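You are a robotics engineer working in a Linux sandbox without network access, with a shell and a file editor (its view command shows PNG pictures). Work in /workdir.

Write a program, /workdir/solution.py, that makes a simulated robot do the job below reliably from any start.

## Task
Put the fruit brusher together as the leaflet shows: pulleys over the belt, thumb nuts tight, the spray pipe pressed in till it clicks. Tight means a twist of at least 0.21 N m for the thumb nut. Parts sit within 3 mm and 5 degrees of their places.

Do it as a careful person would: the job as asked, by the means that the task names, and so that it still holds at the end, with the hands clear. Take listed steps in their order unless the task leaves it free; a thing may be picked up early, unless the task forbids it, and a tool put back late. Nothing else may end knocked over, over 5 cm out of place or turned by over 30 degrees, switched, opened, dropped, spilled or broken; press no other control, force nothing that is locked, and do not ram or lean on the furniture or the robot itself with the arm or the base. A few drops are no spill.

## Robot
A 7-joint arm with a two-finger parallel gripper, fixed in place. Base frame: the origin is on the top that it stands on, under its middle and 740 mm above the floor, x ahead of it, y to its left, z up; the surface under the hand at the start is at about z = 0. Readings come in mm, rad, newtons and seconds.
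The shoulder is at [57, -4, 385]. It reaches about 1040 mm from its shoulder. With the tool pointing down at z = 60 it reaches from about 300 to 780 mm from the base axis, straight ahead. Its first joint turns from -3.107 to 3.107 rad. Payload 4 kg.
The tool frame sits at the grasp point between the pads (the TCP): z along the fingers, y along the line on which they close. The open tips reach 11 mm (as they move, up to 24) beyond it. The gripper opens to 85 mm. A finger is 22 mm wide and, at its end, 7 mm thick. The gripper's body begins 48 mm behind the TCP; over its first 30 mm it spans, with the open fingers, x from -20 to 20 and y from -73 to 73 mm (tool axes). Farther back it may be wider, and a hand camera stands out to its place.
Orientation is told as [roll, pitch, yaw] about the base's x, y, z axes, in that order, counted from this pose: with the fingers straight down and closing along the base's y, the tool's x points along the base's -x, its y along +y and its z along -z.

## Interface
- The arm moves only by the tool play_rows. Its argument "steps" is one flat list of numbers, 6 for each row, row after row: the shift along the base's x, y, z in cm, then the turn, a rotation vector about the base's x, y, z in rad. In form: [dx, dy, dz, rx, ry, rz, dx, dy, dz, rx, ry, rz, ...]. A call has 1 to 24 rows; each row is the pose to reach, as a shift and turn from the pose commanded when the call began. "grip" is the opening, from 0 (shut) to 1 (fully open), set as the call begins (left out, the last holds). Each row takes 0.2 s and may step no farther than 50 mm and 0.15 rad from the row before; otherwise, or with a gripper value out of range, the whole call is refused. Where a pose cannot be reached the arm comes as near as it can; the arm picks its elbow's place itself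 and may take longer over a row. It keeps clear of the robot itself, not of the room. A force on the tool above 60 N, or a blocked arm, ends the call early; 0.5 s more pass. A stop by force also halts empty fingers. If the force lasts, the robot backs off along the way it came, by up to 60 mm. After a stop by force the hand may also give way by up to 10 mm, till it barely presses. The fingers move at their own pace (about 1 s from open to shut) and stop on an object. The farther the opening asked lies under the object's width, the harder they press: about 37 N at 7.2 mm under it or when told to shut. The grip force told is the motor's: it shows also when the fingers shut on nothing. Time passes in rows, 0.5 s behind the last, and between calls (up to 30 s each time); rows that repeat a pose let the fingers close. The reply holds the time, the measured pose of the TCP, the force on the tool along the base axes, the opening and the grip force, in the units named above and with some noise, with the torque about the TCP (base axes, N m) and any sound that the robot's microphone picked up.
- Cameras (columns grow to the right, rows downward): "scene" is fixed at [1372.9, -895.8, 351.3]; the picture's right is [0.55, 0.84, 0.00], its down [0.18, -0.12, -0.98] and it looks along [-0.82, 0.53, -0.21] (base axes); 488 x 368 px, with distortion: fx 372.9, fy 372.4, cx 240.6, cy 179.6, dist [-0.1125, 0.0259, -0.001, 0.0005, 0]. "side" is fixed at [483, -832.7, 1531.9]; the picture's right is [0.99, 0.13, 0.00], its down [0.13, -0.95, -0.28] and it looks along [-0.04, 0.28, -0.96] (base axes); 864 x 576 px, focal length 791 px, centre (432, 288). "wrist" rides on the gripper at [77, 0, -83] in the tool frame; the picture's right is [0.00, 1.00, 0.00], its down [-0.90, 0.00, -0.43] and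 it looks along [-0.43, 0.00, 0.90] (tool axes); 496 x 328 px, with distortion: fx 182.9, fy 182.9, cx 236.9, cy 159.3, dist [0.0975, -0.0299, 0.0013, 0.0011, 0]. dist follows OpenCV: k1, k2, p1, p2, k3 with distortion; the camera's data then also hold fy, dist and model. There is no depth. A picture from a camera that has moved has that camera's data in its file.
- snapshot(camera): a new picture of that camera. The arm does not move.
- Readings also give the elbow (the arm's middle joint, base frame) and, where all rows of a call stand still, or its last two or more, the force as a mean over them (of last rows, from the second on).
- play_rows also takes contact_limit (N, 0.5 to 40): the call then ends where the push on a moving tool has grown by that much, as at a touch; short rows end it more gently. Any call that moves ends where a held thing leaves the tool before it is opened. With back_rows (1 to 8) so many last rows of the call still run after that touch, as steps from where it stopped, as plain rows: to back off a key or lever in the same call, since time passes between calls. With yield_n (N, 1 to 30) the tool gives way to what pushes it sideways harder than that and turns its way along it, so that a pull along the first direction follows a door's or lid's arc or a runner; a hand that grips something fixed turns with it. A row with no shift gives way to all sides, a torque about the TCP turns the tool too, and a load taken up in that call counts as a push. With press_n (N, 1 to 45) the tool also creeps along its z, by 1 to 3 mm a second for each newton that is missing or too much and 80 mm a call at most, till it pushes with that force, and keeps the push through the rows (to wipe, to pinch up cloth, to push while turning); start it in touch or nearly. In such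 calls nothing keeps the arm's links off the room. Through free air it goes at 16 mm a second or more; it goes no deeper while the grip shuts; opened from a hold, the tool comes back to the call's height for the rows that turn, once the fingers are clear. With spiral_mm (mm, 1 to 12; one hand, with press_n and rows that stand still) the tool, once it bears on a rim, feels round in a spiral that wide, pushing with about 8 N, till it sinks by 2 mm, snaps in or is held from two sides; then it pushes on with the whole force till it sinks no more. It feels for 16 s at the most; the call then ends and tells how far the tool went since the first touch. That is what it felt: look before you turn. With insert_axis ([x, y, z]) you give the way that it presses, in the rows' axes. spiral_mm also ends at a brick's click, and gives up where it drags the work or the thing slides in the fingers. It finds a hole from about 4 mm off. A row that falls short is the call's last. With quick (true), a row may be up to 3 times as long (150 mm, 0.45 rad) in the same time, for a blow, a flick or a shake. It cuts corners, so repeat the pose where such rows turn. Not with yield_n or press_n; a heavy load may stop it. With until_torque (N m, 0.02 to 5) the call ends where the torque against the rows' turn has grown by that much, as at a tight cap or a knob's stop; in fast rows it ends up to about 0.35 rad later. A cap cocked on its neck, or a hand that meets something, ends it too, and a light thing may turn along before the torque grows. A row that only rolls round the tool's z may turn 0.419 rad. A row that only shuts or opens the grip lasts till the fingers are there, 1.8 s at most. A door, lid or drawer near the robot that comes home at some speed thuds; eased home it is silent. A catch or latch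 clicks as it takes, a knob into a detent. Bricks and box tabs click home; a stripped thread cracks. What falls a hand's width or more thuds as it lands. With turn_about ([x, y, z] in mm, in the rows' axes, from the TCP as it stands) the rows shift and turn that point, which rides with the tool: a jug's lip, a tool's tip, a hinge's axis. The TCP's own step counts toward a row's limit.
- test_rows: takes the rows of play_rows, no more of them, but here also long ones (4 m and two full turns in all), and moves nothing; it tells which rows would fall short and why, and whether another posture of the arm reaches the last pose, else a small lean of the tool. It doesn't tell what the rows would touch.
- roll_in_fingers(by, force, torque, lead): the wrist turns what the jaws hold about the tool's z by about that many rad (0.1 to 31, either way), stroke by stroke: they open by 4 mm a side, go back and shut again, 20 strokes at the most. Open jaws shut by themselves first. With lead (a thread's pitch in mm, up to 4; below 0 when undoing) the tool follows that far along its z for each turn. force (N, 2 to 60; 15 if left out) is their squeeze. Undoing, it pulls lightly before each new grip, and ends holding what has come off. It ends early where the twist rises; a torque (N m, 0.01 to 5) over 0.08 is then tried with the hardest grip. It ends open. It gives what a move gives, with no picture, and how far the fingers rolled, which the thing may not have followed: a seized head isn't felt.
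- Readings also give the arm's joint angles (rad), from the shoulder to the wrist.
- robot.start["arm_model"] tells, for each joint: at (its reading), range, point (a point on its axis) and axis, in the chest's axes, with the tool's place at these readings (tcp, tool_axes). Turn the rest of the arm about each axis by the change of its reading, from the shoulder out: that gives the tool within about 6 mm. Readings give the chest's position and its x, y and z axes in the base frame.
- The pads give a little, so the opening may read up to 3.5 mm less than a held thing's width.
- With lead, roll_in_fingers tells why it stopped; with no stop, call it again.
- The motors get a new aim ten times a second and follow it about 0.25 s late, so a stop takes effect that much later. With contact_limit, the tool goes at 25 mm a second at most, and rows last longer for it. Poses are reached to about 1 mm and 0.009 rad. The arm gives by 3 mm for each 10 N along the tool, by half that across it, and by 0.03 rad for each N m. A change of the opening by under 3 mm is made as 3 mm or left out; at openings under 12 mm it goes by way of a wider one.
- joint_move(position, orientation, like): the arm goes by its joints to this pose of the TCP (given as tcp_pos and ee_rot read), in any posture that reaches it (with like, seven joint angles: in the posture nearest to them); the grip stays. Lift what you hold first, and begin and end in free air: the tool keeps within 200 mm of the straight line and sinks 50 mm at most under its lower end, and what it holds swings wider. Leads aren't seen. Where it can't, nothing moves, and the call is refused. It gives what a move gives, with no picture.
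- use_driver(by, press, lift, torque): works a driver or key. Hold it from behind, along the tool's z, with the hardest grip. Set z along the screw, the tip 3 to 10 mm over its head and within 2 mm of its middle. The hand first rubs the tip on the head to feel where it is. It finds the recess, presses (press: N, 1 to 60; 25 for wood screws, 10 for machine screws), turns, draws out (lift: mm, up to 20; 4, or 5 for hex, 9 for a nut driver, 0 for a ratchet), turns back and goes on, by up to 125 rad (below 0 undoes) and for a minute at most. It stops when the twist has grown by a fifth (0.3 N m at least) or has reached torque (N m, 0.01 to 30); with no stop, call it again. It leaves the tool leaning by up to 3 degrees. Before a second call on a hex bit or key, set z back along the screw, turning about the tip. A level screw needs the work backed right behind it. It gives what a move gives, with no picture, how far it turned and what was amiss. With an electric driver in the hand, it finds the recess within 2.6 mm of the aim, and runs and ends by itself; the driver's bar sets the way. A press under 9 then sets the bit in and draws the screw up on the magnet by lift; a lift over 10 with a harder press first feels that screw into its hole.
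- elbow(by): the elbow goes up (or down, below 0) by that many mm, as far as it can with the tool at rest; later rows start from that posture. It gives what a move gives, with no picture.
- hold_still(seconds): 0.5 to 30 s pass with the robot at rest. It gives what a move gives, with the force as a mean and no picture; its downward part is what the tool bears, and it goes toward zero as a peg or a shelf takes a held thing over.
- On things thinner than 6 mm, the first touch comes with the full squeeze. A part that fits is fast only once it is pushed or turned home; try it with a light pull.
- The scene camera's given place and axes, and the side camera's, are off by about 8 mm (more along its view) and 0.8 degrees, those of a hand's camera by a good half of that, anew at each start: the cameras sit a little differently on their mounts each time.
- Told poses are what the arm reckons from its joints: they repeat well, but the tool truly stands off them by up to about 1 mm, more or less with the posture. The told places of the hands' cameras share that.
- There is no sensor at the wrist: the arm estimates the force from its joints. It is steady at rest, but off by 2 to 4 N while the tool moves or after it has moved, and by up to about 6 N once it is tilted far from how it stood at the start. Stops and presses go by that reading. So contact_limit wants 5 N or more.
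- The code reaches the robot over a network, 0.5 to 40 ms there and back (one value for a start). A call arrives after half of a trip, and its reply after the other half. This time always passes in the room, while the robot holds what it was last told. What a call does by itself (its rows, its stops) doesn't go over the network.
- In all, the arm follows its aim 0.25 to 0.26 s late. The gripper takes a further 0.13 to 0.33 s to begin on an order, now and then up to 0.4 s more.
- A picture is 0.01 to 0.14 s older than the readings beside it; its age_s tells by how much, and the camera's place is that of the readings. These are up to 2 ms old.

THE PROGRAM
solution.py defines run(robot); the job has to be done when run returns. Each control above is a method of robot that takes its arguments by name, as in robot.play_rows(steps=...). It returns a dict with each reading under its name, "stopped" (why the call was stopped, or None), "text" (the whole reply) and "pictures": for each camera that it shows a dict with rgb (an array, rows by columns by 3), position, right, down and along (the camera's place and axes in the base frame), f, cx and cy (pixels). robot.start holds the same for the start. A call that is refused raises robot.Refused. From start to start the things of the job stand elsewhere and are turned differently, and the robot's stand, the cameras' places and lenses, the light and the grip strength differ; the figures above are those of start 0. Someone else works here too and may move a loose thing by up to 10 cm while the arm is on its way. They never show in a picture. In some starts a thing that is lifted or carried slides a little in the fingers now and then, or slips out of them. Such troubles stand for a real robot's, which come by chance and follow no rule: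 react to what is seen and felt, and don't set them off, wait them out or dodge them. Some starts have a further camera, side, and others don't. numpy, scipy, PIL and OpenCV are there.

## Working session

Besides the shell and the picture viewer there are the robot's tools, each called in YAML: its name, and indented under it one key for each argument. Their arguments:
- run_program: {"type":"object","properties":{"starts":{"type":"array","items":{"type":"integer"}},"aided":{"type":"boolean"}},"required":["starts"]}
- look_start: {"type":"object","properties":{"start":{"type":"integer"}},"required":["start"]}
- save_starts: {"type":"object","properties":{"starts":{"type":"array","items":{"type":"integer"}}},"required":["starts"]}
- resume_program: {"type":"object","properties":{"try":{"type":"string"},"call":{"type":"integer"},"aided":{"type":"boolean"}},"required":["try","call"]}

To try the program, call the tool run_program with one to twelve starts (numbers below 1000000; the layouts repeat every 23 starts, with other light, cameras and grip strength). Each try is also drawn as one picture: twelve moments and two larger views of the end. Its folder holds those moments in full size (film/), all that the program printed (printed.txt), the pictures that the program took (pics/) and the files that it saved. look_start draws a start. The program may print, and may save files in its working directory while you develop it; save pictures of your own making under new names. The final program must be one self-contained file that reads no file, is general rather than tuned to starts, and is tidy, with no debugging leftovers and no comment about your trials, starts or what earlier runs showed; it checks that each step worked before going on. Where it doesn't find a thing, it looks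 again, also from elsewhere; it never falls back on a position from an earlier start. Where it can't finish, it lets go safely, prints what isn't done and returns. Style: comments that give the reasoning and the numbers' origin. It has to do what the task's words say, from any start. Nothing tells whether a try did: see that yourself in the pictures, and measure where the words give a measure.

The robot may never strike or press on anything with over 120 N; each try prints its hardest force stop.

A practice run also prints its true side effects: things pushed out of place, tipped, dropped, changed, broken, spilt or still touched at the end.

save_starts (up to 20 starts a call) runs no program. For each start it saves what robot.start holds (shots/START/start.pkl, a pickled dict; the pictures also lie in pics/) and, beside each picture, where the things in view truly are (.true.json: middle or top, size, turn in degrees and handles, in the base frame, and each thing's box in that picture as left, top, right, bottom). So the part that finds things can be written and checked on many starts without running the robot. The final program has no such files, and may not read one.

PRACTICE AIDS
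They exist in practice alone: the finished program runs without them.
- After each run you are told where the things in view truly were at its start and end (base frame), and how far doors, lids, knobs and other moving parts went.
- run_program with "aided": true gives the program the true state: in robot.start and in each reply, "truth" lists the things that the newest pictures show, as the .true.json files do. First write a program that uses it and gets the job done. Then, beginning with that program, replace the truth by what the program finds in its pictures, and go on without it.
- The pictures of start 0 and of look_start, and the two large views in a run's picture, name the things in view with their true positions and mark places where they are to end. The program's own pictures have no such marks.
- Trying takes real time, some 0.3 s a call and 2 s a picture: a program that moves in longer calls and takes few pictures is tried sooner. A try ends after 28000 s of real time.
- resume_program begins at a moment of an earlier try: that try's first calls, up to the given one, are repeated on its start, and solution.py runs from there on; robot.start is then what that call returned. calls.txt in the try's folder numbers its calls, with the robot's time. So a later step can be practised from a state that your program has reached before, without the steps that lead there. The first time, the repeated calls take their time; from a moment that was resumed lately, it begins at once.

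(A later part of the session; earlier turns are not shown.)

run_program:
  starts: [3,4,5,6,7,8,10,11,13,16,17,19]

```text
start 3: the program ran to its end; ended at 888 s after 300 calls; force stops 0; side effects: none; picture: runs/017_start3/film.png
truly, at the start (base frame, mm): bearing block middle [497.0, 273.0, 15.0], turned 65.0 degrees; bearing block middle [648.0, 206.0, 15.0], turned -19.0 degrees; bearing block middle [735.0, 232.0, 15.0], turned -16.0 degrees; bearing block middle [596.0, -110.0, 15.0], turned -99.0 degrees; bearing block middle [582.0, 349.0, 15.0], turned -116.0 degrees; bearing block middle [600.0, 273.0, 15.0], turned 20.0 degrees; bearing block middle [743.0, 172.0, 15.0], turned 138.0 degrees; bearing block middle [644.0, 103.0, 15.0], turned 170.0 degrees; brush roller middle [219.0, -182.0, 33.0], turned 63.0 degrees; brush roller middle [148.0, -320.0, 33.0], turned 63.0 degrees; sponge roller middle [255.0, -113.0, 33.0], turned 63.0 degrees; sponge roller middle [183.0, -251.0, 33.0], turned 63.0 degrees; clamp bar middle [668.0, -128.0, 8.0], turned -139.0 degrees; clamp bar middle [761.0, 78.0, 8.0], turned 43.0 degrees; thumb nut middle [339.0, 145.0, 12.0], turned 172.0 degrees; thumb nut middle [483.0, -256.0, 12.0], turned -63.0 degrees
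truly, at the end (base frame, mm): bearing block middle [493.0, 140.0, 60.0], turned 45.0 degrees; bearing block middle [613.0, 19.0, 60.0], turned 45.0 degrees; bearing block middle [490.0, -105.0, 60.0], turned 45.0 degrees; bearing block middle [452.0, 98.0, 60.0], turned 45.0 degrees; bearing block middle [572.0, -22.0, 60.0], turned -135.0 degrees; bearing block middle [369.0, 16.0, 60.0], turned 45.0 degrees; bearing block middle [531.0, -64.0, 60.0], turned -135.0 degrees; bearing block middle [411.0, 57.0, 60.0], turned -135.0 degrees; brush roller middle [423.0, -38.0, 65.0], turned 45.0 degrees; brush roller middle [464.0, 3.0, 65.0], turned 45.0 degrees; sponge roller middle [546.0, 87.0, 65.0], turned 45.0 degrees; sponge roller middle [504.0, 45.0, 65.0], turned 45.0 degrees; clamp bar middle [431.0, 77.0, 83.0], turned -135.0 degrees; clamp bar middle [551.0, -42.0, 83.0], turned 45.0 degrees; thumb nut middle [552.0, -42.0, 102.0], turned 132.0 degrees; thumb nut middle [431.0, 78.0, 102.0], turned -47.0 degrees
The fruit brusher is put together.

start 4: the program ran to its end; ended at 907 s after 329 calls; force stops 0; side effects: none; picture: runs/017_start4/film.png
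truly, at the start (base frame, mm): bearing block middle [634.0, 285.0, 15.0], turned 119.0 degrees; bearing block middle [780.0, 224.0, 15.0], turned -152.0 degrees; bearing block middle [715.0, 284.0, 15.0], turned 18.0 degrees; bearing block middle [720.0, 17.0, 15.0], turned 54.0 degrees; bearing block middle [439.0, 297.0, 15.0], turned 131.0 degrees; bearing block middle [851.0, 144.0, 15.0], turned 110.0 degrees; bearing block middle [681.0, 229.0, 15.0], turned 153.0 degrees; bearing block middle [603.0, 326.0, 15.0], turned 75.0 degrees; brush roller middle [283.0, -113.0, 33.0], turned 51.0 degrees; brush roller middle [184.0, -234.0, 33.0], turned 51.0 degrees; sponge roller middle [333.0, -53.0, 33.0], turned 51.0 degrees; sponge roller middle [233.0, -174.0, 33.0], turned 51.0 degrees; clamp bar middle [542.0, -65.0, 8.0], turned -136.0 degrees; clamp bar middle [743.0, 116.0, 8.0], turned 43.0 degrees; thumb nut middle [520.0, -175.0, 12.0], turned 130.0 degrees; thumb nut middle [411.0, -214.0, 12.0], turned 55.0 degrees
truly, at the end (base frame, mm): bearing block middle [410.0, 128.0, 60.0], turned -135.0 degrees; bearing block middle [531.0, 8.0, 60.0], turned -135.0 degrees; bearing block middle [572.0, 49.0, 60.0], turned 45.0 degrees; bearing block middle [370.0, 87.0, 60.0], turned 45.0 degrees; bearing block middle [493.0, 210.0, 60.0], turned -135.0 degrees; bearing block middle [490.0, -33.0, 60.0], turned -135.0 degrees; bearing block middle [614.0, 90.0, 60.0], turned -135.0 degrees; bearing block middle [452.0, 169.0, 60.0], turned 45.0 degrees; brush roller middle [423.0, 35.0, 65.0], turned 45.0 degrees; brush roller middle [464.0, 75.0, 65.0], turned 45.0 degrees; sponge roller middle [546.0, 157.0, 65.0], turned 45.0 degrees; sponge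 roller middle [505.0, 115.0, 65.0], turned 45.0 degrees; clamp bar middle [551.0, 28.0, 83.0], turned -135.0 degrees; clamp bar middle [431.0, 148.0, 83.0], turned 45.0 degrees; thumb nut middle [431.0, 148.0, 102.0], turned 132.0 degrees; thumb nut middle [552.0, 28.0, 102.0], turned 24.0 degrees
The fruit brusher is put together.

start 5: the program ran to its end; ended at 544 s after 316 calls; force stops 0; side effects: none; picture: runs/017_start5/film.png
truly, at the start (base frame, mm): bearing block middle [637.0, 149.0, 15.0], turned -139.0 degrees; bearing block middle [694.0, 82.0, 15.0], turned -34.0 degrees; bearing block middle [831.0, 47.0, 15.0], turned 44.0 degrees; bearing block middle [780.0, 229.0, 15.0], turned 114.0 degrees; bearing block middle [655.0, 216.0, 15.0], turned 159.0 degrees; bearing block middle [661.0, -138.0, 15.0], turned -150.0 degrees; bearing block middle [424.0, 172.0, 15.0], turned -14.0 degrees; bearing block middle [563.0, 279.0, 15.0], turned 52.0 degrees; brush roller middle [226.0, -149.0, 33.0], turned 34.0 degrees; brush roller middle [96.0, -236.0, 33.0], turned 34.0 degrees; sponge roller middle [291.0, -106.0, 33.0], turned 34.0 degrees; sponge roller middle [161.0, -192.0, 33.0], turned 34.0 degrees; clamp bar middle [594.0, -127.0, 8.0], turned 47.0 degrees; clamp bar middle [771.0, 64.0, 8.0], turned 46.0 degrees; thumb nut middle [296.0, -366.0, 12.0], turned -16.0 degrees; thumb nut middle [421.0, -260.0, 12.0], turned 161.0 degrees
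truly, at the end (base frame, mm): bearing block middle [411.0, 57.0, 60.0], turned -135.0 degrees; bearing block middle [572.0, -21.0, 60.0], turned 45.0 degrees; bearing block middle [531.0, -63.0, 60.0], turned 45.0 degrees; bearing block middle [489.0, -104.0, 60.0], turned -135.0 degrees; bearing block middle [613.0, 19.0, 60.0], turned -135.0 degrees; bearing block middle [369.0, 16.0, 60.0], turned -135.0 degrees; bearing block middle [493.0, 139.0, 60.0], turned 44.0 degrees; bearing block middle [452.0, 99.0, 60.0], turned 45.0 degrees; brush roller middle [464.0, 4.0, 65.0], turned 45.0 degrees; brush roller middle [422.0, -37.0, 65.0], turned 45.0 degrees; sponge roller middle [505.0, 46.0, 65.0], turned 45.0 degrees; sponge roller middle [161.0, -192.0, 33.0], turned 34.0 degrees; clamp bar middle [594.0, -127.0, 8.0], turned 47.0 degrees; clamp bar middle [771.0, 64.0, 8.0], turned 46.0 degrees; thumb nut middle [296.0, -366.0, 12.0], turned -16.0 degrees; thumb nut middle [421.0, -260.0, 12.0], turned 161.0 degrees
Stopped: no sponge roller can be found and reached
Not fitted: sponge roller (1 of 2), spray pipe (1 of 1), clamp bar (2 of 2), thumb nut (2 of 2)

start 6: the program ran to its end; ended at 603 s after 342 calls; force stops 0; side effects: none; picture: runs/017_start6/film.png
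truly, at the start (base frame, mm): bearing block middle [893.0, 312.0, 15.0], turned 138.0 degrees; bearing block middle [708.0, 58.0, 15.0], turned -76.0 degrees; bearing block middle [777.0, 36.0, 15.0], turned -110.0 degrees; bearing block middle [751.0, -9.0, 15.0], turned -159.0 degrees; bearing block middle [638.0, -38.0, 15.0], turned -43.0 degrees; bearing block middle [423.0, 205.0, 15.0], turned -80.0 degrees; bearing block middle [618.0, 131.0, 15.0], turned -114.0 degrees; bearing block middle [607.0, 185.0, 15.0], turned 132.0 degrees; brush roller middle [197.0, -158.0, 33.0], turned 40.0 degrees; brush roller middle [77.0, -258.0, 33.0], turned 40.0 degrees; sponge roller middle [257.0, -107.0, 33.0], turned 40.0 degrees; sponge roller middle [137.0, -208.0, 33.0], turned 40.0 degrees; clamp bar middle [498.0, -174.0, 8.0], turned 44.0 degrees; clamp bar middle [892.0, 140.0, 8.0], turned -127.0 degrees; thumb nut middle [615.0, -167.0, 12.0], turned -1.0 degrees; thumb nut middle [361.0, -229.0, 12.0], turned -60.0 degrees
truly, at the end (base frame, mm): bearing block middle [490.0, -104.0, 60.0], turned -135.0 degrees; bearing block middle [614.0, 19.0, 60.0], turned 45.0 degrees; bearing block middle [531.0, -63.0, 60.0], turned -134.0 degrees; bearing block middle [573.0, -22.0, 60.0], turned -135.0 degrees; bearing block middle [370.0, 16.0, 60.0], turned 45.0 degrees; bearing block middle [493.0, 140.0, 60.0], turned -135.0 degrees; bearing block middle [452.0, 98.0, 60.0], turned -135.0 degrees; bearing block middle [410.0, 57.0, 60.0], turned -134.0 degrees; brush roller middle [423.0, -37.0, 65.0], turned 45.0 degrees; brush roller middle [464.0, 4.0, 65.0], turned 46.0 degrees; sponge roller middle [505.0, 46.0, 65.0], turned 45.0 degrees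; sponge roller middle [137.0, -208.0, 33.0], turned 40.0 degrees; clamp bar middle [498.0, -174.0, 8.0], turned 44.0 degrees; clamp bar middle [892.0, 140.0, 8.0], turned -127.0 degrees; thumb nut middle [615.0, -167.0, 12.0], turned -1.0 degrees; thumb nut middle [361.0, -229.0, 12.0], turned -60.0 degrees
Stopped: no sponge roller can be found and reached
Not fitted: sponge roller (1 of 2), spray pipe (1 of 1), clamp bar (2 of 2), thumb nut (2 of 2)

start 7: the program ran to its end; ended at 938 s after 353 calls; force stops 0; side effects: none; picture: runs/017_start7/film.png
truly, at the start (base frame, mm): bearing block middle [735.0, 220.0, 15.0], turned -176.0 degrees; bearing block middle [775.0, 33.0, 15.0], turned 157.0 degrees; bearing block middle [655.0, 368.0, 15.0], turned 15.0 degrees; bearing block middle [503.0, 380.0, 15.0], turned 58.0 degrees; bearing block middle [717.0, 471.0, 15.0], turned -26.0 degrees; bearing block middle [729.0, 374.0, 15.0], turned 168.0 degrees; bearing block middle [426.0, 276.0, 15.0], turned 143.0 degrees; bearing block middle [630.0, 297.0, 15.0], turned 109.0 degrees; brush roller middle [379.0, -93.0, 33.0], turned 40.0 degrees; brush roller middle [260.0, -194.0, 33.0], turned 40.0 degrees; sponge roller middle [438.0, -43.0, 33.0], turned 40.0 degrees; sponge roller middle [320.0, -144.0, 33.0], turned 40.0 degrees; clamp bar middle [637.0, 27.0, 8.0], turned 48.0 degrees; clamp bar middle [848.0, 181.0, 8.0], turned 32.0 degrees; thumb nut middle [394.0, -289.0, 12.0], turned 78.0 degrees; thumb nut middle [546.0, -162.0, 12.0], turned 171.0 degrees
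truly, at the end (base frame, mm): bearing block middle [684.0, 160.0, 60.0], turned -135.0 degrees; bearing block middle [643.0, 119.0, 60.0], turned -135.0 degrees; bearing block middle [440.0, 157.0, 60.0], turned 45.0 degrees; bearing block middle [482.0, 198.0, 60.0], turned 45.0 degrees; bearing block middle [561.0, 37.0, 60.0], turned 45.0 degrees; bearing block middle [602.0, 78.0, 60.0], turned -135.0 degrees; bearing block middle [564.0, 281.0, 60.0], turned -135.0 degrees; bearing block middle [522.0, 240.0, 60.0], turned 45.0 degrees; brush roller middle [494.0, 103.0, 65.0], turned 45.0 degrees; brush roller middle [534.0, 145.0, 65.0], turned 45.0 degrees; sponge roller middle [574.0, 188.0, 65.0], turned 45.0 degrees; sponge roller middle [617.0, 229.0, 65.0], turned 45.0 degrees; clamp bar middle [501.0, 219.0, 83.0], turned 45.0 degrees; clamp bar middle [622.0, 100.0, 83.0], turned 45.0 degrees; thumb nut middle [622.0, 99.0, 102.0], turned 83.0 degrees; thumb nut middle [502.0, 219.0, 102.0], turned -139.0 degrees
The fruit brusher is put together.

start 8: the program ran to its end; ended at 866 s after 315 calls; force stops 0; side effects: none; picture: runs/017_start8/film.png
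truly, at the start (base frame, mm): bearing block middle [591.0, 201.0, 15.0], turned 175.0 degrees; bearing block middle [592.0, 285.0, 15.0], turned -107.0 degrees; bearing block middle [834.0, 47.0, 15.0], turned 56.0 degrees; bearing block middle [692.0, 0.0, 15.0], turned 88.0 degrees; bearing block middle [635.0, 225.0, 15.0], turned 150.0 degrees; bearing block middle [601.0, 360.0, 15.0], turned 113.0 degrees; bearing block middle [459.0, 211.0, 15.0], turned 154.0 degrees; bearing block middle [945.0, 225.0, 15.0], turned -77.0 degrees; brush roller middle [247.0, -184.0, 33.0], turned 56.0 degrees; brush roller middle [159.0, -313.0, 33.0], turned 56.0 degrees; sponge roller middle [290.0, -119.0, 33.0], turned 56.0 degrees; sponge roller middle [203.0, -248.0, 33.0], turned 56.0 degrees; clamp bar middle [584.0, -112.0, 8.0], turned 57.0 degrees; clamp bar middle [733.0, 143.0, 8.0], turned -10.0 degrees; thumb nut middle [391.0, -283.0, 12.0], turned -175.0 degrees; thumb nut middle [695.0, -112.0, 12.0], turned 64.0 degrees
truly, at the end (base frame, mm): bearing block middle [452.0, 98.0, 60.0], turned -135.0 degrees; bearing block middle [411.0, 57.0, 60.0], turned -135.0 degrees; bearing block middle [531.0, -63.0, 60.0], turned 45.0 degrees; bearing block middle [614.0, 19.0, 60.0], turned 46.0 degrees; bearing block middle [370.0, 16.0, 60.0], turned -135.0 degrees; bearing block middle [572.0, -23.0, 60.0], turned 45.0 degrees; bearing block middle [492.0, 139.0, 60.0], turned -135.0 degrees; bearing block middle [490.0, -104.0, 60.0], turned -135.0 degrees; brush roller middle [424.0, -37.0, 65.0], turned 45.0 degrees; brush roller middle [465.0, 4.0, 65.0], turned 45.0 degrees; sponge roller middle [506.0, 44.0, 65.0], turned 45.0 degrees; sponge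 roller middle [546.0, 87.0, 65.0], turned 45.0 degrees; clamp bar middle [431.0, 78.0, 83.0], turned 45.0 degrees; clamp bar middle [551.0, -42.0, 83.0], turned 45.0 degrees; thumb nut middle [552.0, -43.0, 102.0], turned -140.0 degrees; thumb nut middle [431.0, 78.0, 102.0], turned 42.0 degrees
The fruit brusher is put together.

start 10: the program ran to its end; ended at 933 s after 329 calls; force stops 0; side effects: none; picture: runs/017_start10/film.png
truly, at the start (base frame, mm): bearing block middle [666.0, 276.0, 15.0], turned 87.0 degrees; bearing block middle [542.0, 286.0, 15.0], turned 26.0 degrees; bearing block middle [696.0, 356.0, 15.0], turned -83.0 degrees; bearing block middle [940.0, 147.0, 15.0], turned 54.0 degrees; bearing block middle [823.0, 275.0, 15.0], turned -179.0 degrees; bearing block middle [686.0, 228.0, 15.0], turned -91.0 degrees; bearing block middle [623.0, 322.0, 15.0], turned 3.0 degrees; bearing block middle [431.0, 199.0, 15.0], turned 107.0 degrees; brush roller middle [328.0, -101.0, 33.0], turned 36.0 degrees; brush roller middle [202.0, -194.0, 33.0], turned 36.0 degrees; sponge roller middle [391.0, -55.0, 33.0], turned 36.0 degrees; sponge roller middle [265.0, -148.0, 33.0], turned 36.0 degrees; clamp bar middle [683.0, -41.0, 8.0], turned 50.0 degrees; clamp bar middle [792.0, 110.0, 8.0], turned 140.0 degrees; thumb nut middle [526.0, -144.0, 12.0], turned -71.0 degrees; thumb nut middle [462.0, -196.0, 12.0], turned 4.0 degrees
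truly, at the end (base frame, mm): bearing block middle [440.0, 87.0, 60.0], turned 45.0 degrees; bearing block middle [522.0, 169.0, 60.0], turned 45.0 degrees; bearing block middle [643.0, 48.0, 60.0], turned -135.0 degrees; bearing block middle [561.0, -34.0, 60.0], turned 45.0 degrees; bearing block middle [602.0, 7.0, 60.0], turned -135.0 degrees; bearing block middle [684.0, 90.0, 60.0], turned -135.0 degrees; bearing block middle [482.0, 128.0, 60.0], turned 45.0 degrees; bearing block middle [564.0, 210.0, 60.0], turned 45.0 degrees; brush roller middle [494.0, 32.0, 65.0], turned 45.0 degrees; brush roller middle [534.0, 75.0, 65.0], turned 45.0 degrees; sponge roller middle [576.0, 114.0, 65.0], turned 45.0 degrees; sponge roller middle [617.0, 157.0, 65.0], turned 45.0 degrees; clamp bar middle [502.0, 147.0, 83.0], turned -135.0 degrees; clamp bar middle [622.0, 28.0, 83.0], turned -136.0 degrees; thumb nut middle [502.0, 148.0, 102.0], turned -91.0 degrees; thumb nut middle [622.0, 28.0, 102.0], turned -6.0 degrees
The fruit brusher is put together.

start 11: the program ran to its end; ended at 933 s after 331 calls; force stops 0; side effects: none; picture: runs/017_start11/film.png
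truly, at the start (base frame, mm): bearing block middle [763.0, -142.0, 15.0], turned 60.0 degrees; bearing block middle [600.0, -145.0, 15.0], turned 112.0 degrees; bearing block middle [794.0, -279.0, 15.0], turned -99.0 degrees; bearing block middle [734.0, -365.0, 15.0], turned -5.0 degrees; bearing block middle [701.0, -217.0, 15.0], turned 135.0 degrees; bearing block middle [584.0, -81.0, 15.0], turned 155.0 degrees; bearing block middle [716.0, -81.0, 15.0], turned -135.0 degrees; bearing block middle [481.0, -88.0, 15.0], turned -154.0 degrees; brush roller middle [173.0, -238.0, 33.0], turned 5.0 degrees; brush roller middle [17.0, -251.0, 33.0], turned 5.0 degrees; sponge roller middle [250.0, -231.0, 33.0], turned 5.0 degrees; sponge roller middle [95.0, -244.0, 33.0], turned 5.0 degrees; clamp bar middle [450.0, -392.0, 8.0], turned 15.0 degrees; clamp bar middle [687.0, -464.0, 8.0], turned 7.0 degrees; thumb nut middle [483.0, -476.0, 12.0], turned -6.0 degrees; thumb nut middle [84.0, -405.0, 12.0], turned 149.0 degrees
truly, at the end (base frame, mm): bearing block middle [547.0, -320.0, 60.0], turned 0.0 degrees; bearing block middle [431.0, -320.0, 60.0], turned -180.0 degrees; bearing block middle [373.0, -320.0, 60.0], turned 0.0 degrees; bearing block middle [489.0, -320.0, 60.0], turned 0.0 degrees; bearing block middle [373.0, -150.0, 60.0], turned -180.0 degrees; bearing block middle [489.0, -150.0, 60.0], turned 180.0 degrees; bearing block middle [431.0, -150.0, 60.0], turned 180.0 degrees; bearing block middle [547.0, -150.0, 60.0], turned -180.0 degrees; brush roller middle [432.0, -225.0, 65.0], turned 0.0 degrees; brush roller middle [372.0, -226.0, 65.0], turned 0.0 degrees; sponge roller middle [547.0, -225.0, 65.0], turned 0.0 degrees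; sponge roller middle [489.0, -225.0, 65.0], turned 0.0 degrees; clamp bar middle [460.0, -150.0, 83.0], turned 0.0 degrees; clamp bar middle [461.0, -321.0, 83.0], turned 0.0 degrees; thumb nut middle [460.0, -150.0, 102.0], turned -5.0 degrees; thumb nut middle [460.0, -320.0, 102.0], turned 178.0 degrees
The fruit brusher is put together.

start 13: the program ran to its end; ended at 940 s after 335 calls; force stops 0; side effects: none; picture: runs/017_start13/film.png
truly, at the start (base frame, mm): bearing block middle [602.0, -158.0, 15.0], turned -7.0 degrees; bearing block middle [540.0, -520.0, 15.0], turned -47.0 degrees; bearing block middle [640.0, -258.0, 15.0], turned 13.0 degrees; bearing block middle [639.0, -424.0, 15.0], turned -91.0 degrees; bearing block middle [486.0, -152.0, 15.0], turned 161.0 degrees; bearing block middle [704.0, -383.0, 15.0], turned 98.0 degrees; bearing block middle [715.0, -274.0, 15.0], turned 85.0 degrees; bearing block middle [725.0, -538.0, 15.0], turned -136.0 degrees; brush roller middle [148.0, -317.0, 33.0], turned -19.0 degrees; brush roller middle [1.0, -267.0, 33.0], turned -19.0 degrees; sponge roller middle [222.0, -342.0, 33.0], turned -19.0 degrees; sponge roller middle [75.0, -292.0, 33.0], turned -19.0 degrees; clamp bar middle [348.0, -524.0, 8.0], turned 2.0 degrees; clamp bar middle [690.0, -490.0, 8.0], turned -1.0 degrees; thumb nut middle [70.0, -485.0, 12.0], turned -71.0 degrees; thumb nut middle [180.0, -524.0, 12.0], turned -174.0 degrees
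truly, at the end (base frame, mm): bearing block middle [489.0, -251.0, 60.0], turned 0.0 degrees; bearing block middle [431.0, -420.0, 60.0], turned 0.0 degrees; bearing block middle [431.0, -250.0, 60.0], turned 0.0 degrees; bearing block middle [547.0, -421.0, 60.0], turned 0.0 degrees; bearing block middle [547.0, -250.0, 60.0], turned 180.0 degrees; bearing block middle [489.0, -420.0, 60.0], turned 180.0 degrees; bearing block middle [373.0, -250.0, 60.0], turned -180.0 degrees; bearing block middle [373.0, -420.0, 60.0], turned 0.0 degrees; brush roller middle [372.0, -325.0, 65.0], turned 0.0 degrees; brush roller middle [431.0, -326.0, 65.0], turned 0.0 degrees; sponge roller middle [489.0, -325.0, 65.0], turned 0.0 degrees; sponge roller middle [547.0, -326.0, 65.0], turned 0.0 degrees; clamp bar middle [459.0, -250.0, 83.0], turned 0.0 degrees; clamp bar middle [460.0, -420.0, 83.0], turned 0.0 degrees; thumb nut middle [460.0, -420.0, 102.0], turned -54.0 degrees; thumb nut middle [460.0, -250.0, 102.0], turned 176.0 degrees
The fruit brusher is put together.

start 16: the program ran to its end; ended at 531 s after 305 calls; force stops 0; side effects: none; picture: runs/017_start16/film.png
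truly, at the start (base frame, mm): bearing block middle [649.0, 271.0, 15.0], turned -2.0 degrees; bearing block middle [567.0, 210.0, 15.0], turned 54.0 degrees; bearing block middle [401.0, 298.0, 15.0], turned -80.0 degrees; bearing block middle [583.0, 359.0, 15.0], turned 108.0 degrees; bearing block middle [555.0, 270.0, 15.0], turned -14.0 degrees; bearing block middle [661.0, 218.0, 15.0], turned 37.0 degrees; bearing block middle [819.0, 240.0, 15.0], turned 137.0 degrees; bearing block middle [617.0, 14.0, 15.0], turned -17.0 degrees; brush roller middle [225.0, -113.0, 33.0], turned 43.0 degrees; brush roller middle [111.0, -220.0, 33.0], turned 43.0 degrees; sponge roller middle [282.0, -60.0, 33.0], turned 43.0 degrees; sponge roller middle [168.0, -167.0, 33.0], turned 43.0 degrees; clamp bar middle [482.0, -99.0, 8.0], turned 38.0 degrees; clamp bar middle [706.0, 146.0, 8.0], turned 45.0 degrees; thumb nut middle [361.0, -211.0, 12.0], turned -110.0 degrees; thumb nut middle [364.0, -294.0, 12.0], turned -178.0 degrees
truly, at the end (base frame, mm): bearing block middle [420.0, -34.0, 60.0], turned 45.0 degrees; bearing block middle [381.0, 169.0, 60.0], turned 45.0 degrees; bearing block middle [422.0, 210.0, 60.0], turned -135.0 degrees; bearing block middle [501.0, 48.0, 60.0], turned 45.0 degrees; bearing block middle [542.0, 90.0, 60.0], turned 45.0 degrees; bearing block middle [460.0, 7.0, 60.0], turned 45.0 degrees; bearing block middle [299.0, 87.0, 60.0], turned -135.0 degrees; bearing block middle [340.0, 128.0, 60.0], turned 45.0 degrees; brush roller middle [394.0, 75.0, 65.0], turned 45.0 degrees; brush roller middle [353.0, 33.0, 65.0], turned 45.0 degrees; sponge roller middle [435.0, 116.0, 65.0], turned 45.0 degrees; sponge roller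 middle [168.0, -167.0, 33.0], turned 43.0 degrees; clamp bar middle [482.0, -99.0, 8.0], turned 38.0 degrees; clamp bar middle [706.0, 146.0, 8.0], turned 45.0 degrees; thumb nut middle [361.0, -211.0, 12.0], turned -110.0 degrees; thumb nut middle [364.0, -294.0, 12.0], turned -178.0 degrees
Stopped: no sponge roller can be found and reached
Not fitted: sponge roller (1 of 2), spray pipe (1 of 1), clamp bar (2 of 2), thumb nut (2 of 2)

start 17: the program ran to its end; ended at 943 s after 357 calls; force stops 0; side effects: none; picture: runs/017_start17/film.png
truly, at the start (base frame, mm): bearing block middle [672.0, 409.0, 15.0], turned 132.0 degrees; bearing block middle [638.0, 182.0, 15.0], turned -143.0 degrees; bearing block middle [689.0, 208.0, 15.0], turned 150.0 degrees; bearing block middle [594.0, 223.0, 15.0], turned -126.0 degrees; bearing block middle [555.0, 168.0, 15.0], turned -176.0 degrees; bearing block middle [396.0, 127.0, 15.0], turned 53.0 degrees; bearing block middle [703.0, 23.0, 15.0], turned 2.0 degrees; bearing block middle [595.0, 354.0, 15.0], turned -80.0 degrees; brush roller middle [208.0, -158.0, 33.0], turned 45.0 degrees; brush roller middle [96.0, -268.0, 33.0], turned 45.0 degrees; sponge roller middle [263.0, -104.0, 33.0], turned 45.0 degrees; sponge roller middle [152.0, -213.0, 33.0], turned 45.0 degrees; clamp bar middle [635.0, -116.0, 8.0], turned -142.0 degrees; clamp bar middle [836.0, 79.0, 8.0], turned -132.0 degrees; thumb nut middle [414.0, -205.0, 12.0], turned 85.0 degrees; thumb nut middle [633.0, -27.0, 12.0], turned 37.0 degrees
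truly, at the end (base frame, mm): bearing block middle [490.0, -104.0, 60.0], turned -135.0 degrees; bearing block middle [411.0, 57.0, 60.0], turned -135.0 degrees; bearing block middle [573.0, -22.0, 60.0], turned -135.0 degrees; bearing block middle [452.0, 98.0, 60.0], turned -135.0 degrees; bearing block middle [492.0, 139.0, 60.0], turned -135.0 degrees; bearing block middle [532.0, -63.0, 60.0], turned -135.0 degrees; bearing block middle [613.0, 19.0, 60.0], turned 45.0 degrees; bearing block middle [370.0, 16.0, 60.0], turned -135.0 degrees; brush roller middle [423.0, -37.0, 65.0], turned 45.0 degrees; brush roller middle [465.0, 4.0, 65.0], turned 45.0 degrees; sponge roller middle [505.0, 46.0, 65.0], turned 45.0 degrees; sponge roller middle [546.0, 86.0, 65.0], turned 45.0 degrees; clamp bar middle [431.0, 77.0, 83.0], turned -135.0 degrees; clamp bar middle [552.0, -43.0, 83.0], turned -135.0 degrees; thumb nut middle [552.0, -42.0, 102.0], turned 96.0 degrees; thumb nut middle [431.0, 78.0, 102.0], turned 36.0 degrees
The fruit brusher is put together.

start 19: the program ran to its end; ended at 526 s after 314 calls; force stops 0; side effects: none; picture: runs/017_start19/film.png
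truly, at the start (base frame, mm): bearing block middle [694.0, 141.0, 15.0], turned -52.0 degrees; bearing block middle [693.0, 265.0, 15.0], turned -34.0 degrees; bearing block middle [891.0, 101.0, 15.0], turned 144.0 degrees; bearing block middle [757.0, 171.0, 15.0], turned 117.0 degrees; bearing block middle [761.0, -24.0, 15.0], turned -25.0 degrees; bearing block middle [614.0, 262.0, 15.0], turned -178.0 degrees; bearing block middle [697.0, 199.0, 15.0], turned -113.0 degrees; bearing block middle [509.0, 240.0, 15.0], turned 87.0 degrees; brush roller middle [235.0, -146.0, 33.0], turned 36.0 degrees; brush roller middle [108.0, -237.0, 33.0], turned 36.0 degrees; sponge roller middle [298.0, -100.0, 33.0], turned 36.0 degrees; sponge roller middle [171.0, -191.0, 33.0], turned 36.0 degrees; clamp bar middle [563.0, -140.0, 8.0], turned -155.0 degrees; clamp bar middle [751.0, 79.0, 8.0], turned 53.0 degrees; thumb nut middle [275.0, -321.0, 12.0], turned -68.0 degrees; thumb nut middle [490.0, -274.0, 12.0], turned -139.0 degrees
truly, at the end (base frame, mm): bearing block middle [411.0, 57.0, 60.0], turned 45.0 degrees; bearing block middle [613.0, 19.0, 60.0], turned 45.0 degrees; bearing block middle [490.0, -105.0, 60.0], turned -135.0 degrees; bearing block middle [530.0, -63.0, 60.0], turned -135.0 degrees; bearing block middle [572.0, -22.0, 60.0], turned 44.0 degrees; bearing block middle [452.0, 99.0, 60.0], turned -136.0 degrees; bearing block middle [370.0, 16.0, 60.0], turned -135.0 degrees; bearing block middle [493.0, 139.0, 60.0], turned 45.0 degrees; brush roller middle [463.0, 5.0, 65.0], turned 45.0 degrees; brush roller middle [422.0, -36.0, 65.0], turned 45.0 degrees; sponge roller middle [505.0, 46.0, 65.0], turned 44.0 degrees;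 sponge roller middle [171.0, -191.0, 33.0], turned 36.0 degrees; clamp bar middle [563.0, -140.0, 8.0], turned -155.0 degrees; clamp bar middle [751.0, 79.0, 8.0], turned 53.0 degrees; thumb nut middle [275.0, -321.0, 12.0], turned -68.0 degrees; thumb nut middle [490.0, -274.0, 12.0], turned -139.0 degrees
Stopped: no sponge roller can be found and reached
Not fitted: sponge roller (1 of 2), spray pipe (1 of 1), clamp bar (2 of 2), thumb nut (2 of 2)
```

```bash
cd /workdir; for s in 5 16; do grep -E "PLAN (brush|sponge)|SETBACK" runs/017_start$s/log.txt | cut -c1-150 | head -5; done; echo; for d in runs/017_*; do echo "== $d $(grep -c spiral $d/log.txt) spirals"; grep -E "SETBACK|DROP|SLID|STOP" $d/log.txt | grep -v -E "it sank|no sponge" | cut -c1-150; done; for s in 3 4 7; do grep -E "twist|screw|press|heard" runs/017_start$s/log.txt | cut -c1-150;  tail -8 runs/017_start$s/log.txt | grep -E "insert|inspect"; done
```

```text
281s c172 v47 PLAN sponge roller at [ 297.1 -114.9   33. ] up 1 r265 lean 10>0 w52/70  to [29.  0. 65.] q3 -0.2
334s c186 v50 PLAN brush roller at [ 232.2 -158.2   33.3] up 1 r235 lean 20>35 w52/70  to [-29.   0.  65.] q3 0.3
361s c200 v53 PLAN brush roller at [ 102.  -245.3   32.5] up 1 r250 lean 10>35 w52/70  to [-87.   0.  65.] q3 -0.8
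397s c216 v56 SETBACK no sponge roller can be found and reached
436s c241 v67 SETBACK no sponge roller can be found and reached
261s c161 v42 PLAN brush roller at [ 231.9 -121.4   32.9] up 1 r214 lean 15>15 w52/70  to [-29.   0.  65.] q3 0.1
313s c175 v45 PLAN sponge roller at [288.6 -68.1  33.2] up 1 r241 lean 20>35 w52/70  to [29.  0. 65.] q3 0.2
346s c189 v48 PLAN brush roller at [ 118.5 -227.8   32.4] up 1 r239 lean 15>33 w52/70  to [-87.   0.  65.] q3 0.5
384s c205 v51 SETBACK no sponge roller can be found and reached
421s c230 v62 SETBACK no sponge roller can be found and reached

== runs/017_start10 2 spirals
73s c44 v17 SETBACK the fingers missed a bearing block
== runs/017_start11 4 spirals
== runs/017_start13 3 spirals
148s c87 v26 SETBACK the fingers missed a bearing block
== runs/017_start16 1 spirals
== runs/017_start17 0 spirals
131s c89 v32   held 0.76 [ 0.4  0.6  0.6 -0.   0.3  0. ] slid 0.87 [-0.1  0.5  0.8 -0.3  1.6  0. ] SLID
287s c186 v52    DROP [615.3 212.5 173.6] 0.0 {} stopped in row 6: the held thing left the tool; the commanded pose is now the measured one
287s c186 v52 SETBACK stopped in row 6: the held thing left the tool; the commanded pose is now the measured one
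== runs/017_start19 0 spirals
171s c109 v34   held 0.51 [-0.8  0.2 -0.1  0.   0.1  0. ] slid 0.90 [-1.6  0.2 -4.3  0.1  1.5 -0. ] SLID
240s c151 v43   held 0.80 [ 1.   0.4 -0.5 -0.   0.1  0. ] slid 0.92 [-2.5  0.4 -0.3 -0.1  7.1  0. ] SLID
== runs/017_start3 1 spirals
== runs/017_start4 1 spirals
894s c320 v74   held 0.79 [ 0.2  1.   0.5  0.4 -0.1 -0.1] slid 0.89 [ 0.7  0.9  2.5  1.9  0.4 -0.4] SLID
== runs/017_start5 2 spirals
== runs/017_start6 5 spirals
228s c131 v35   held 0.46 [-0.5 -0.2  0.1  0.  -0.2 -0. ] slid 0.80 [-13.    0.7 -10.9   0.2  20.5   0.1] SLID
229s c133 v36   held 0.61 [-0.3 -0.5 -0.1 -0.   0.   0. ] slid 0.91 [ 10.3  -0.9  11.1  -0.2 -19.9  -0. ] SLID
243s c141 v38 SETBACK a bearing block is not where it was
256s c149 v40 SLIDE [723.  341.6 101. ] [-30.  30.   0.  -0.  -0. -20.]
291s c168 v44   held 0.42 [-0.3 -0.4  0.2 -0.1  0.   0. ] slid 0.52 [-1.5 -5.9 -5.5 -8.1  1.7  0. ] SLID
325s c188 v48 SLIDE [682.6 329.1  99.9] [ 38.  -18.5   1.1  -0.   -0.   19.9]
== runs/017_start7 3 spirals
84s c54 v20 SETBACK a bearing block is not where it was
319s c195 v51   held 0.77 [-0.5 -0.5  0.6  0.1  0.  -0.2] slid 0.88 [-0.6 -1.1  1.2  1.2  0.  -0.1] SLID
== runs/017_start8 0 spirals
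464s c256 v63   screw [551.6 -42.7 122.3] the twist at the wrist rose to the torque asked for ['fingers rolled: 8.954']
648s c258 v63   twist [-0.24, 0.26] [ 0.   0.   0.  -0.  -0.1  0.6]
671s c276 v66   screw [431.3  77.5 125.6] the twist at the wrist rose to the torque asked for ['fingers rolled: 8.954']
854s c278 v66   twist [-0.34, 0.14] [-0.1 -0.  -0.  -0.1  0.1  0.3]
880s c294 v69 press 15 [376.2 -64.9 171.7] [1.9, 1.0, 14.5]
880s c295 v69     heard: snap
881s c295 v69 press 21 [375.9 -64.7 170.6] [1.5, 1.7, 21.0]
879s c293 v69   insert 0 [0.1 0.3 3.4] [3.3, -0.4, 3.7] 
884s c298 v70   inspect 0.83 [ 0.2 -0.5  1.2  0.6  0.6  0.2]
462s c281 v68   screw [551.8  27.6 125.5] the twist at the wrist rose to the torque asked for ['fingers rolled: 9.634']
655s c284 v68   twist [-0.3, -0.07, 0.06] [-0.1  0.1  0.1  0.1 -0.1  1. ]
675s c302 v71   screw [431.3 148.2 125.1] the twist at the wrist rose to the torque asked for ['fingers rolled: 9.442']
867s c305 v71   twist [-0.21, 0.09, 0.3] [ 0.   0.   0.  -0.  -0.2  1. ]
899s c323 v74 press 15 [419.  -24.6 171.8] [0.8, 0.5, 14.9]
899s c324 v74     heard: snap
900s c324 v74 press 21 [418.5 -24.5 170.8] [-0.8, 1.0, 20.7]
898s c322 v74   insert 0 [-0.1  0.2  3.7] [0.1, 1.3, 2.6] 
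904s c327 v75   inspect 0.93 [-0.  -0.  -1.5  1.  -0.1 -0.1]
494s c306 v74   screw [621.5  99.5 120.5] the twist at the wrist rose to the torque asked for ['fingers rolled: 9.634']
689s c308 v74   twist [-0.11, 0.22] [-0.   0.   0.1 -0.   0.   0.2]
710s c326 v77   screw [501.3 219.3 119.7] the twist at the wrist rose to the torque asked for ['fingers rolled: 8.988']
894s c329 v77   twist [-0.13, 0.0, 0.24] [ 0.   0.   0.   0.1 -0.1  0.9]
929s c347 v80 press 15 [492.7  51.3 168.4] [-2.4, 1.5, 14.2]
929s c348 v80     heard: snap
930s c348 v80 press 21 [492.4  51.5 168. ] [-5.5, 1.6, 20.4]
927s c346 v80   insert 0 [-0.2 -0.4  0.5] [-1.7, 1.8, 4.0] 
934s c351 v81   inspect 0.88 [-0.1  0.7  2.   0.2  0.4 -0.4]
```

```bash
cd /workdir; ls . src dev runs | head -150; wc -l src/*
```

```text
.:
dev
mont.py
pics
runs
shots
solution.py
src
start0
v

dev:
D.py
S.py
ba1.py
build.py
calib.pkl
cam.py
e1.py
e2.py
e3.py
e4.py
e5.py
e6.py
ed.py
fitdim.py
fp.pkl
he006.npy
k1.py
lay.py
m0.txt
m1.py
m1.txt
m2.py
m3.py
m3b.py
m4.py
mock.py
r_job.py
r_survey.py
rec.py
show.py
t1.py
t2.py
t3.py
t4.py
t5.py
t6.py
t7.py
t8.py
t9.py
vis.py
worlds.pkl
xlib.py

runs:
002_start1
004_start0
005_start0
006_start0
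007_start0
008_start12
008_start14
008_start15
008_start2
008_start22
009_start0
010_start0
011_start0
012_start0
013_start12
013_start14
014_start115
014_start116
014_start117
014_start124
014_start130
014_start133
014_start135
014_start136
015_start0
015_start1
015_start12
015_start18
015_start20
015_start9
016_start0
017_start10
017_start11
017_start13
017_start16
017_start17
017_start19
017_start3
017_start4
017_start5
017_start6
017_start7
017_start8

src:
a_geometry.py
b_arm.py
c_camera.py
d_shapes.py
e_finding.py
f_planning.py
g_workshop.py
h_job.py
   192 src/a_geometry.py
   232 src/b_arm.py
   218 src/c_camera.py
   284 src/d_shapes.py
   246 src/e_finding.py
   253 src/f_planning.py
   200 src/g_workshop.py
   524 src/h_job.py
  2149 total
```

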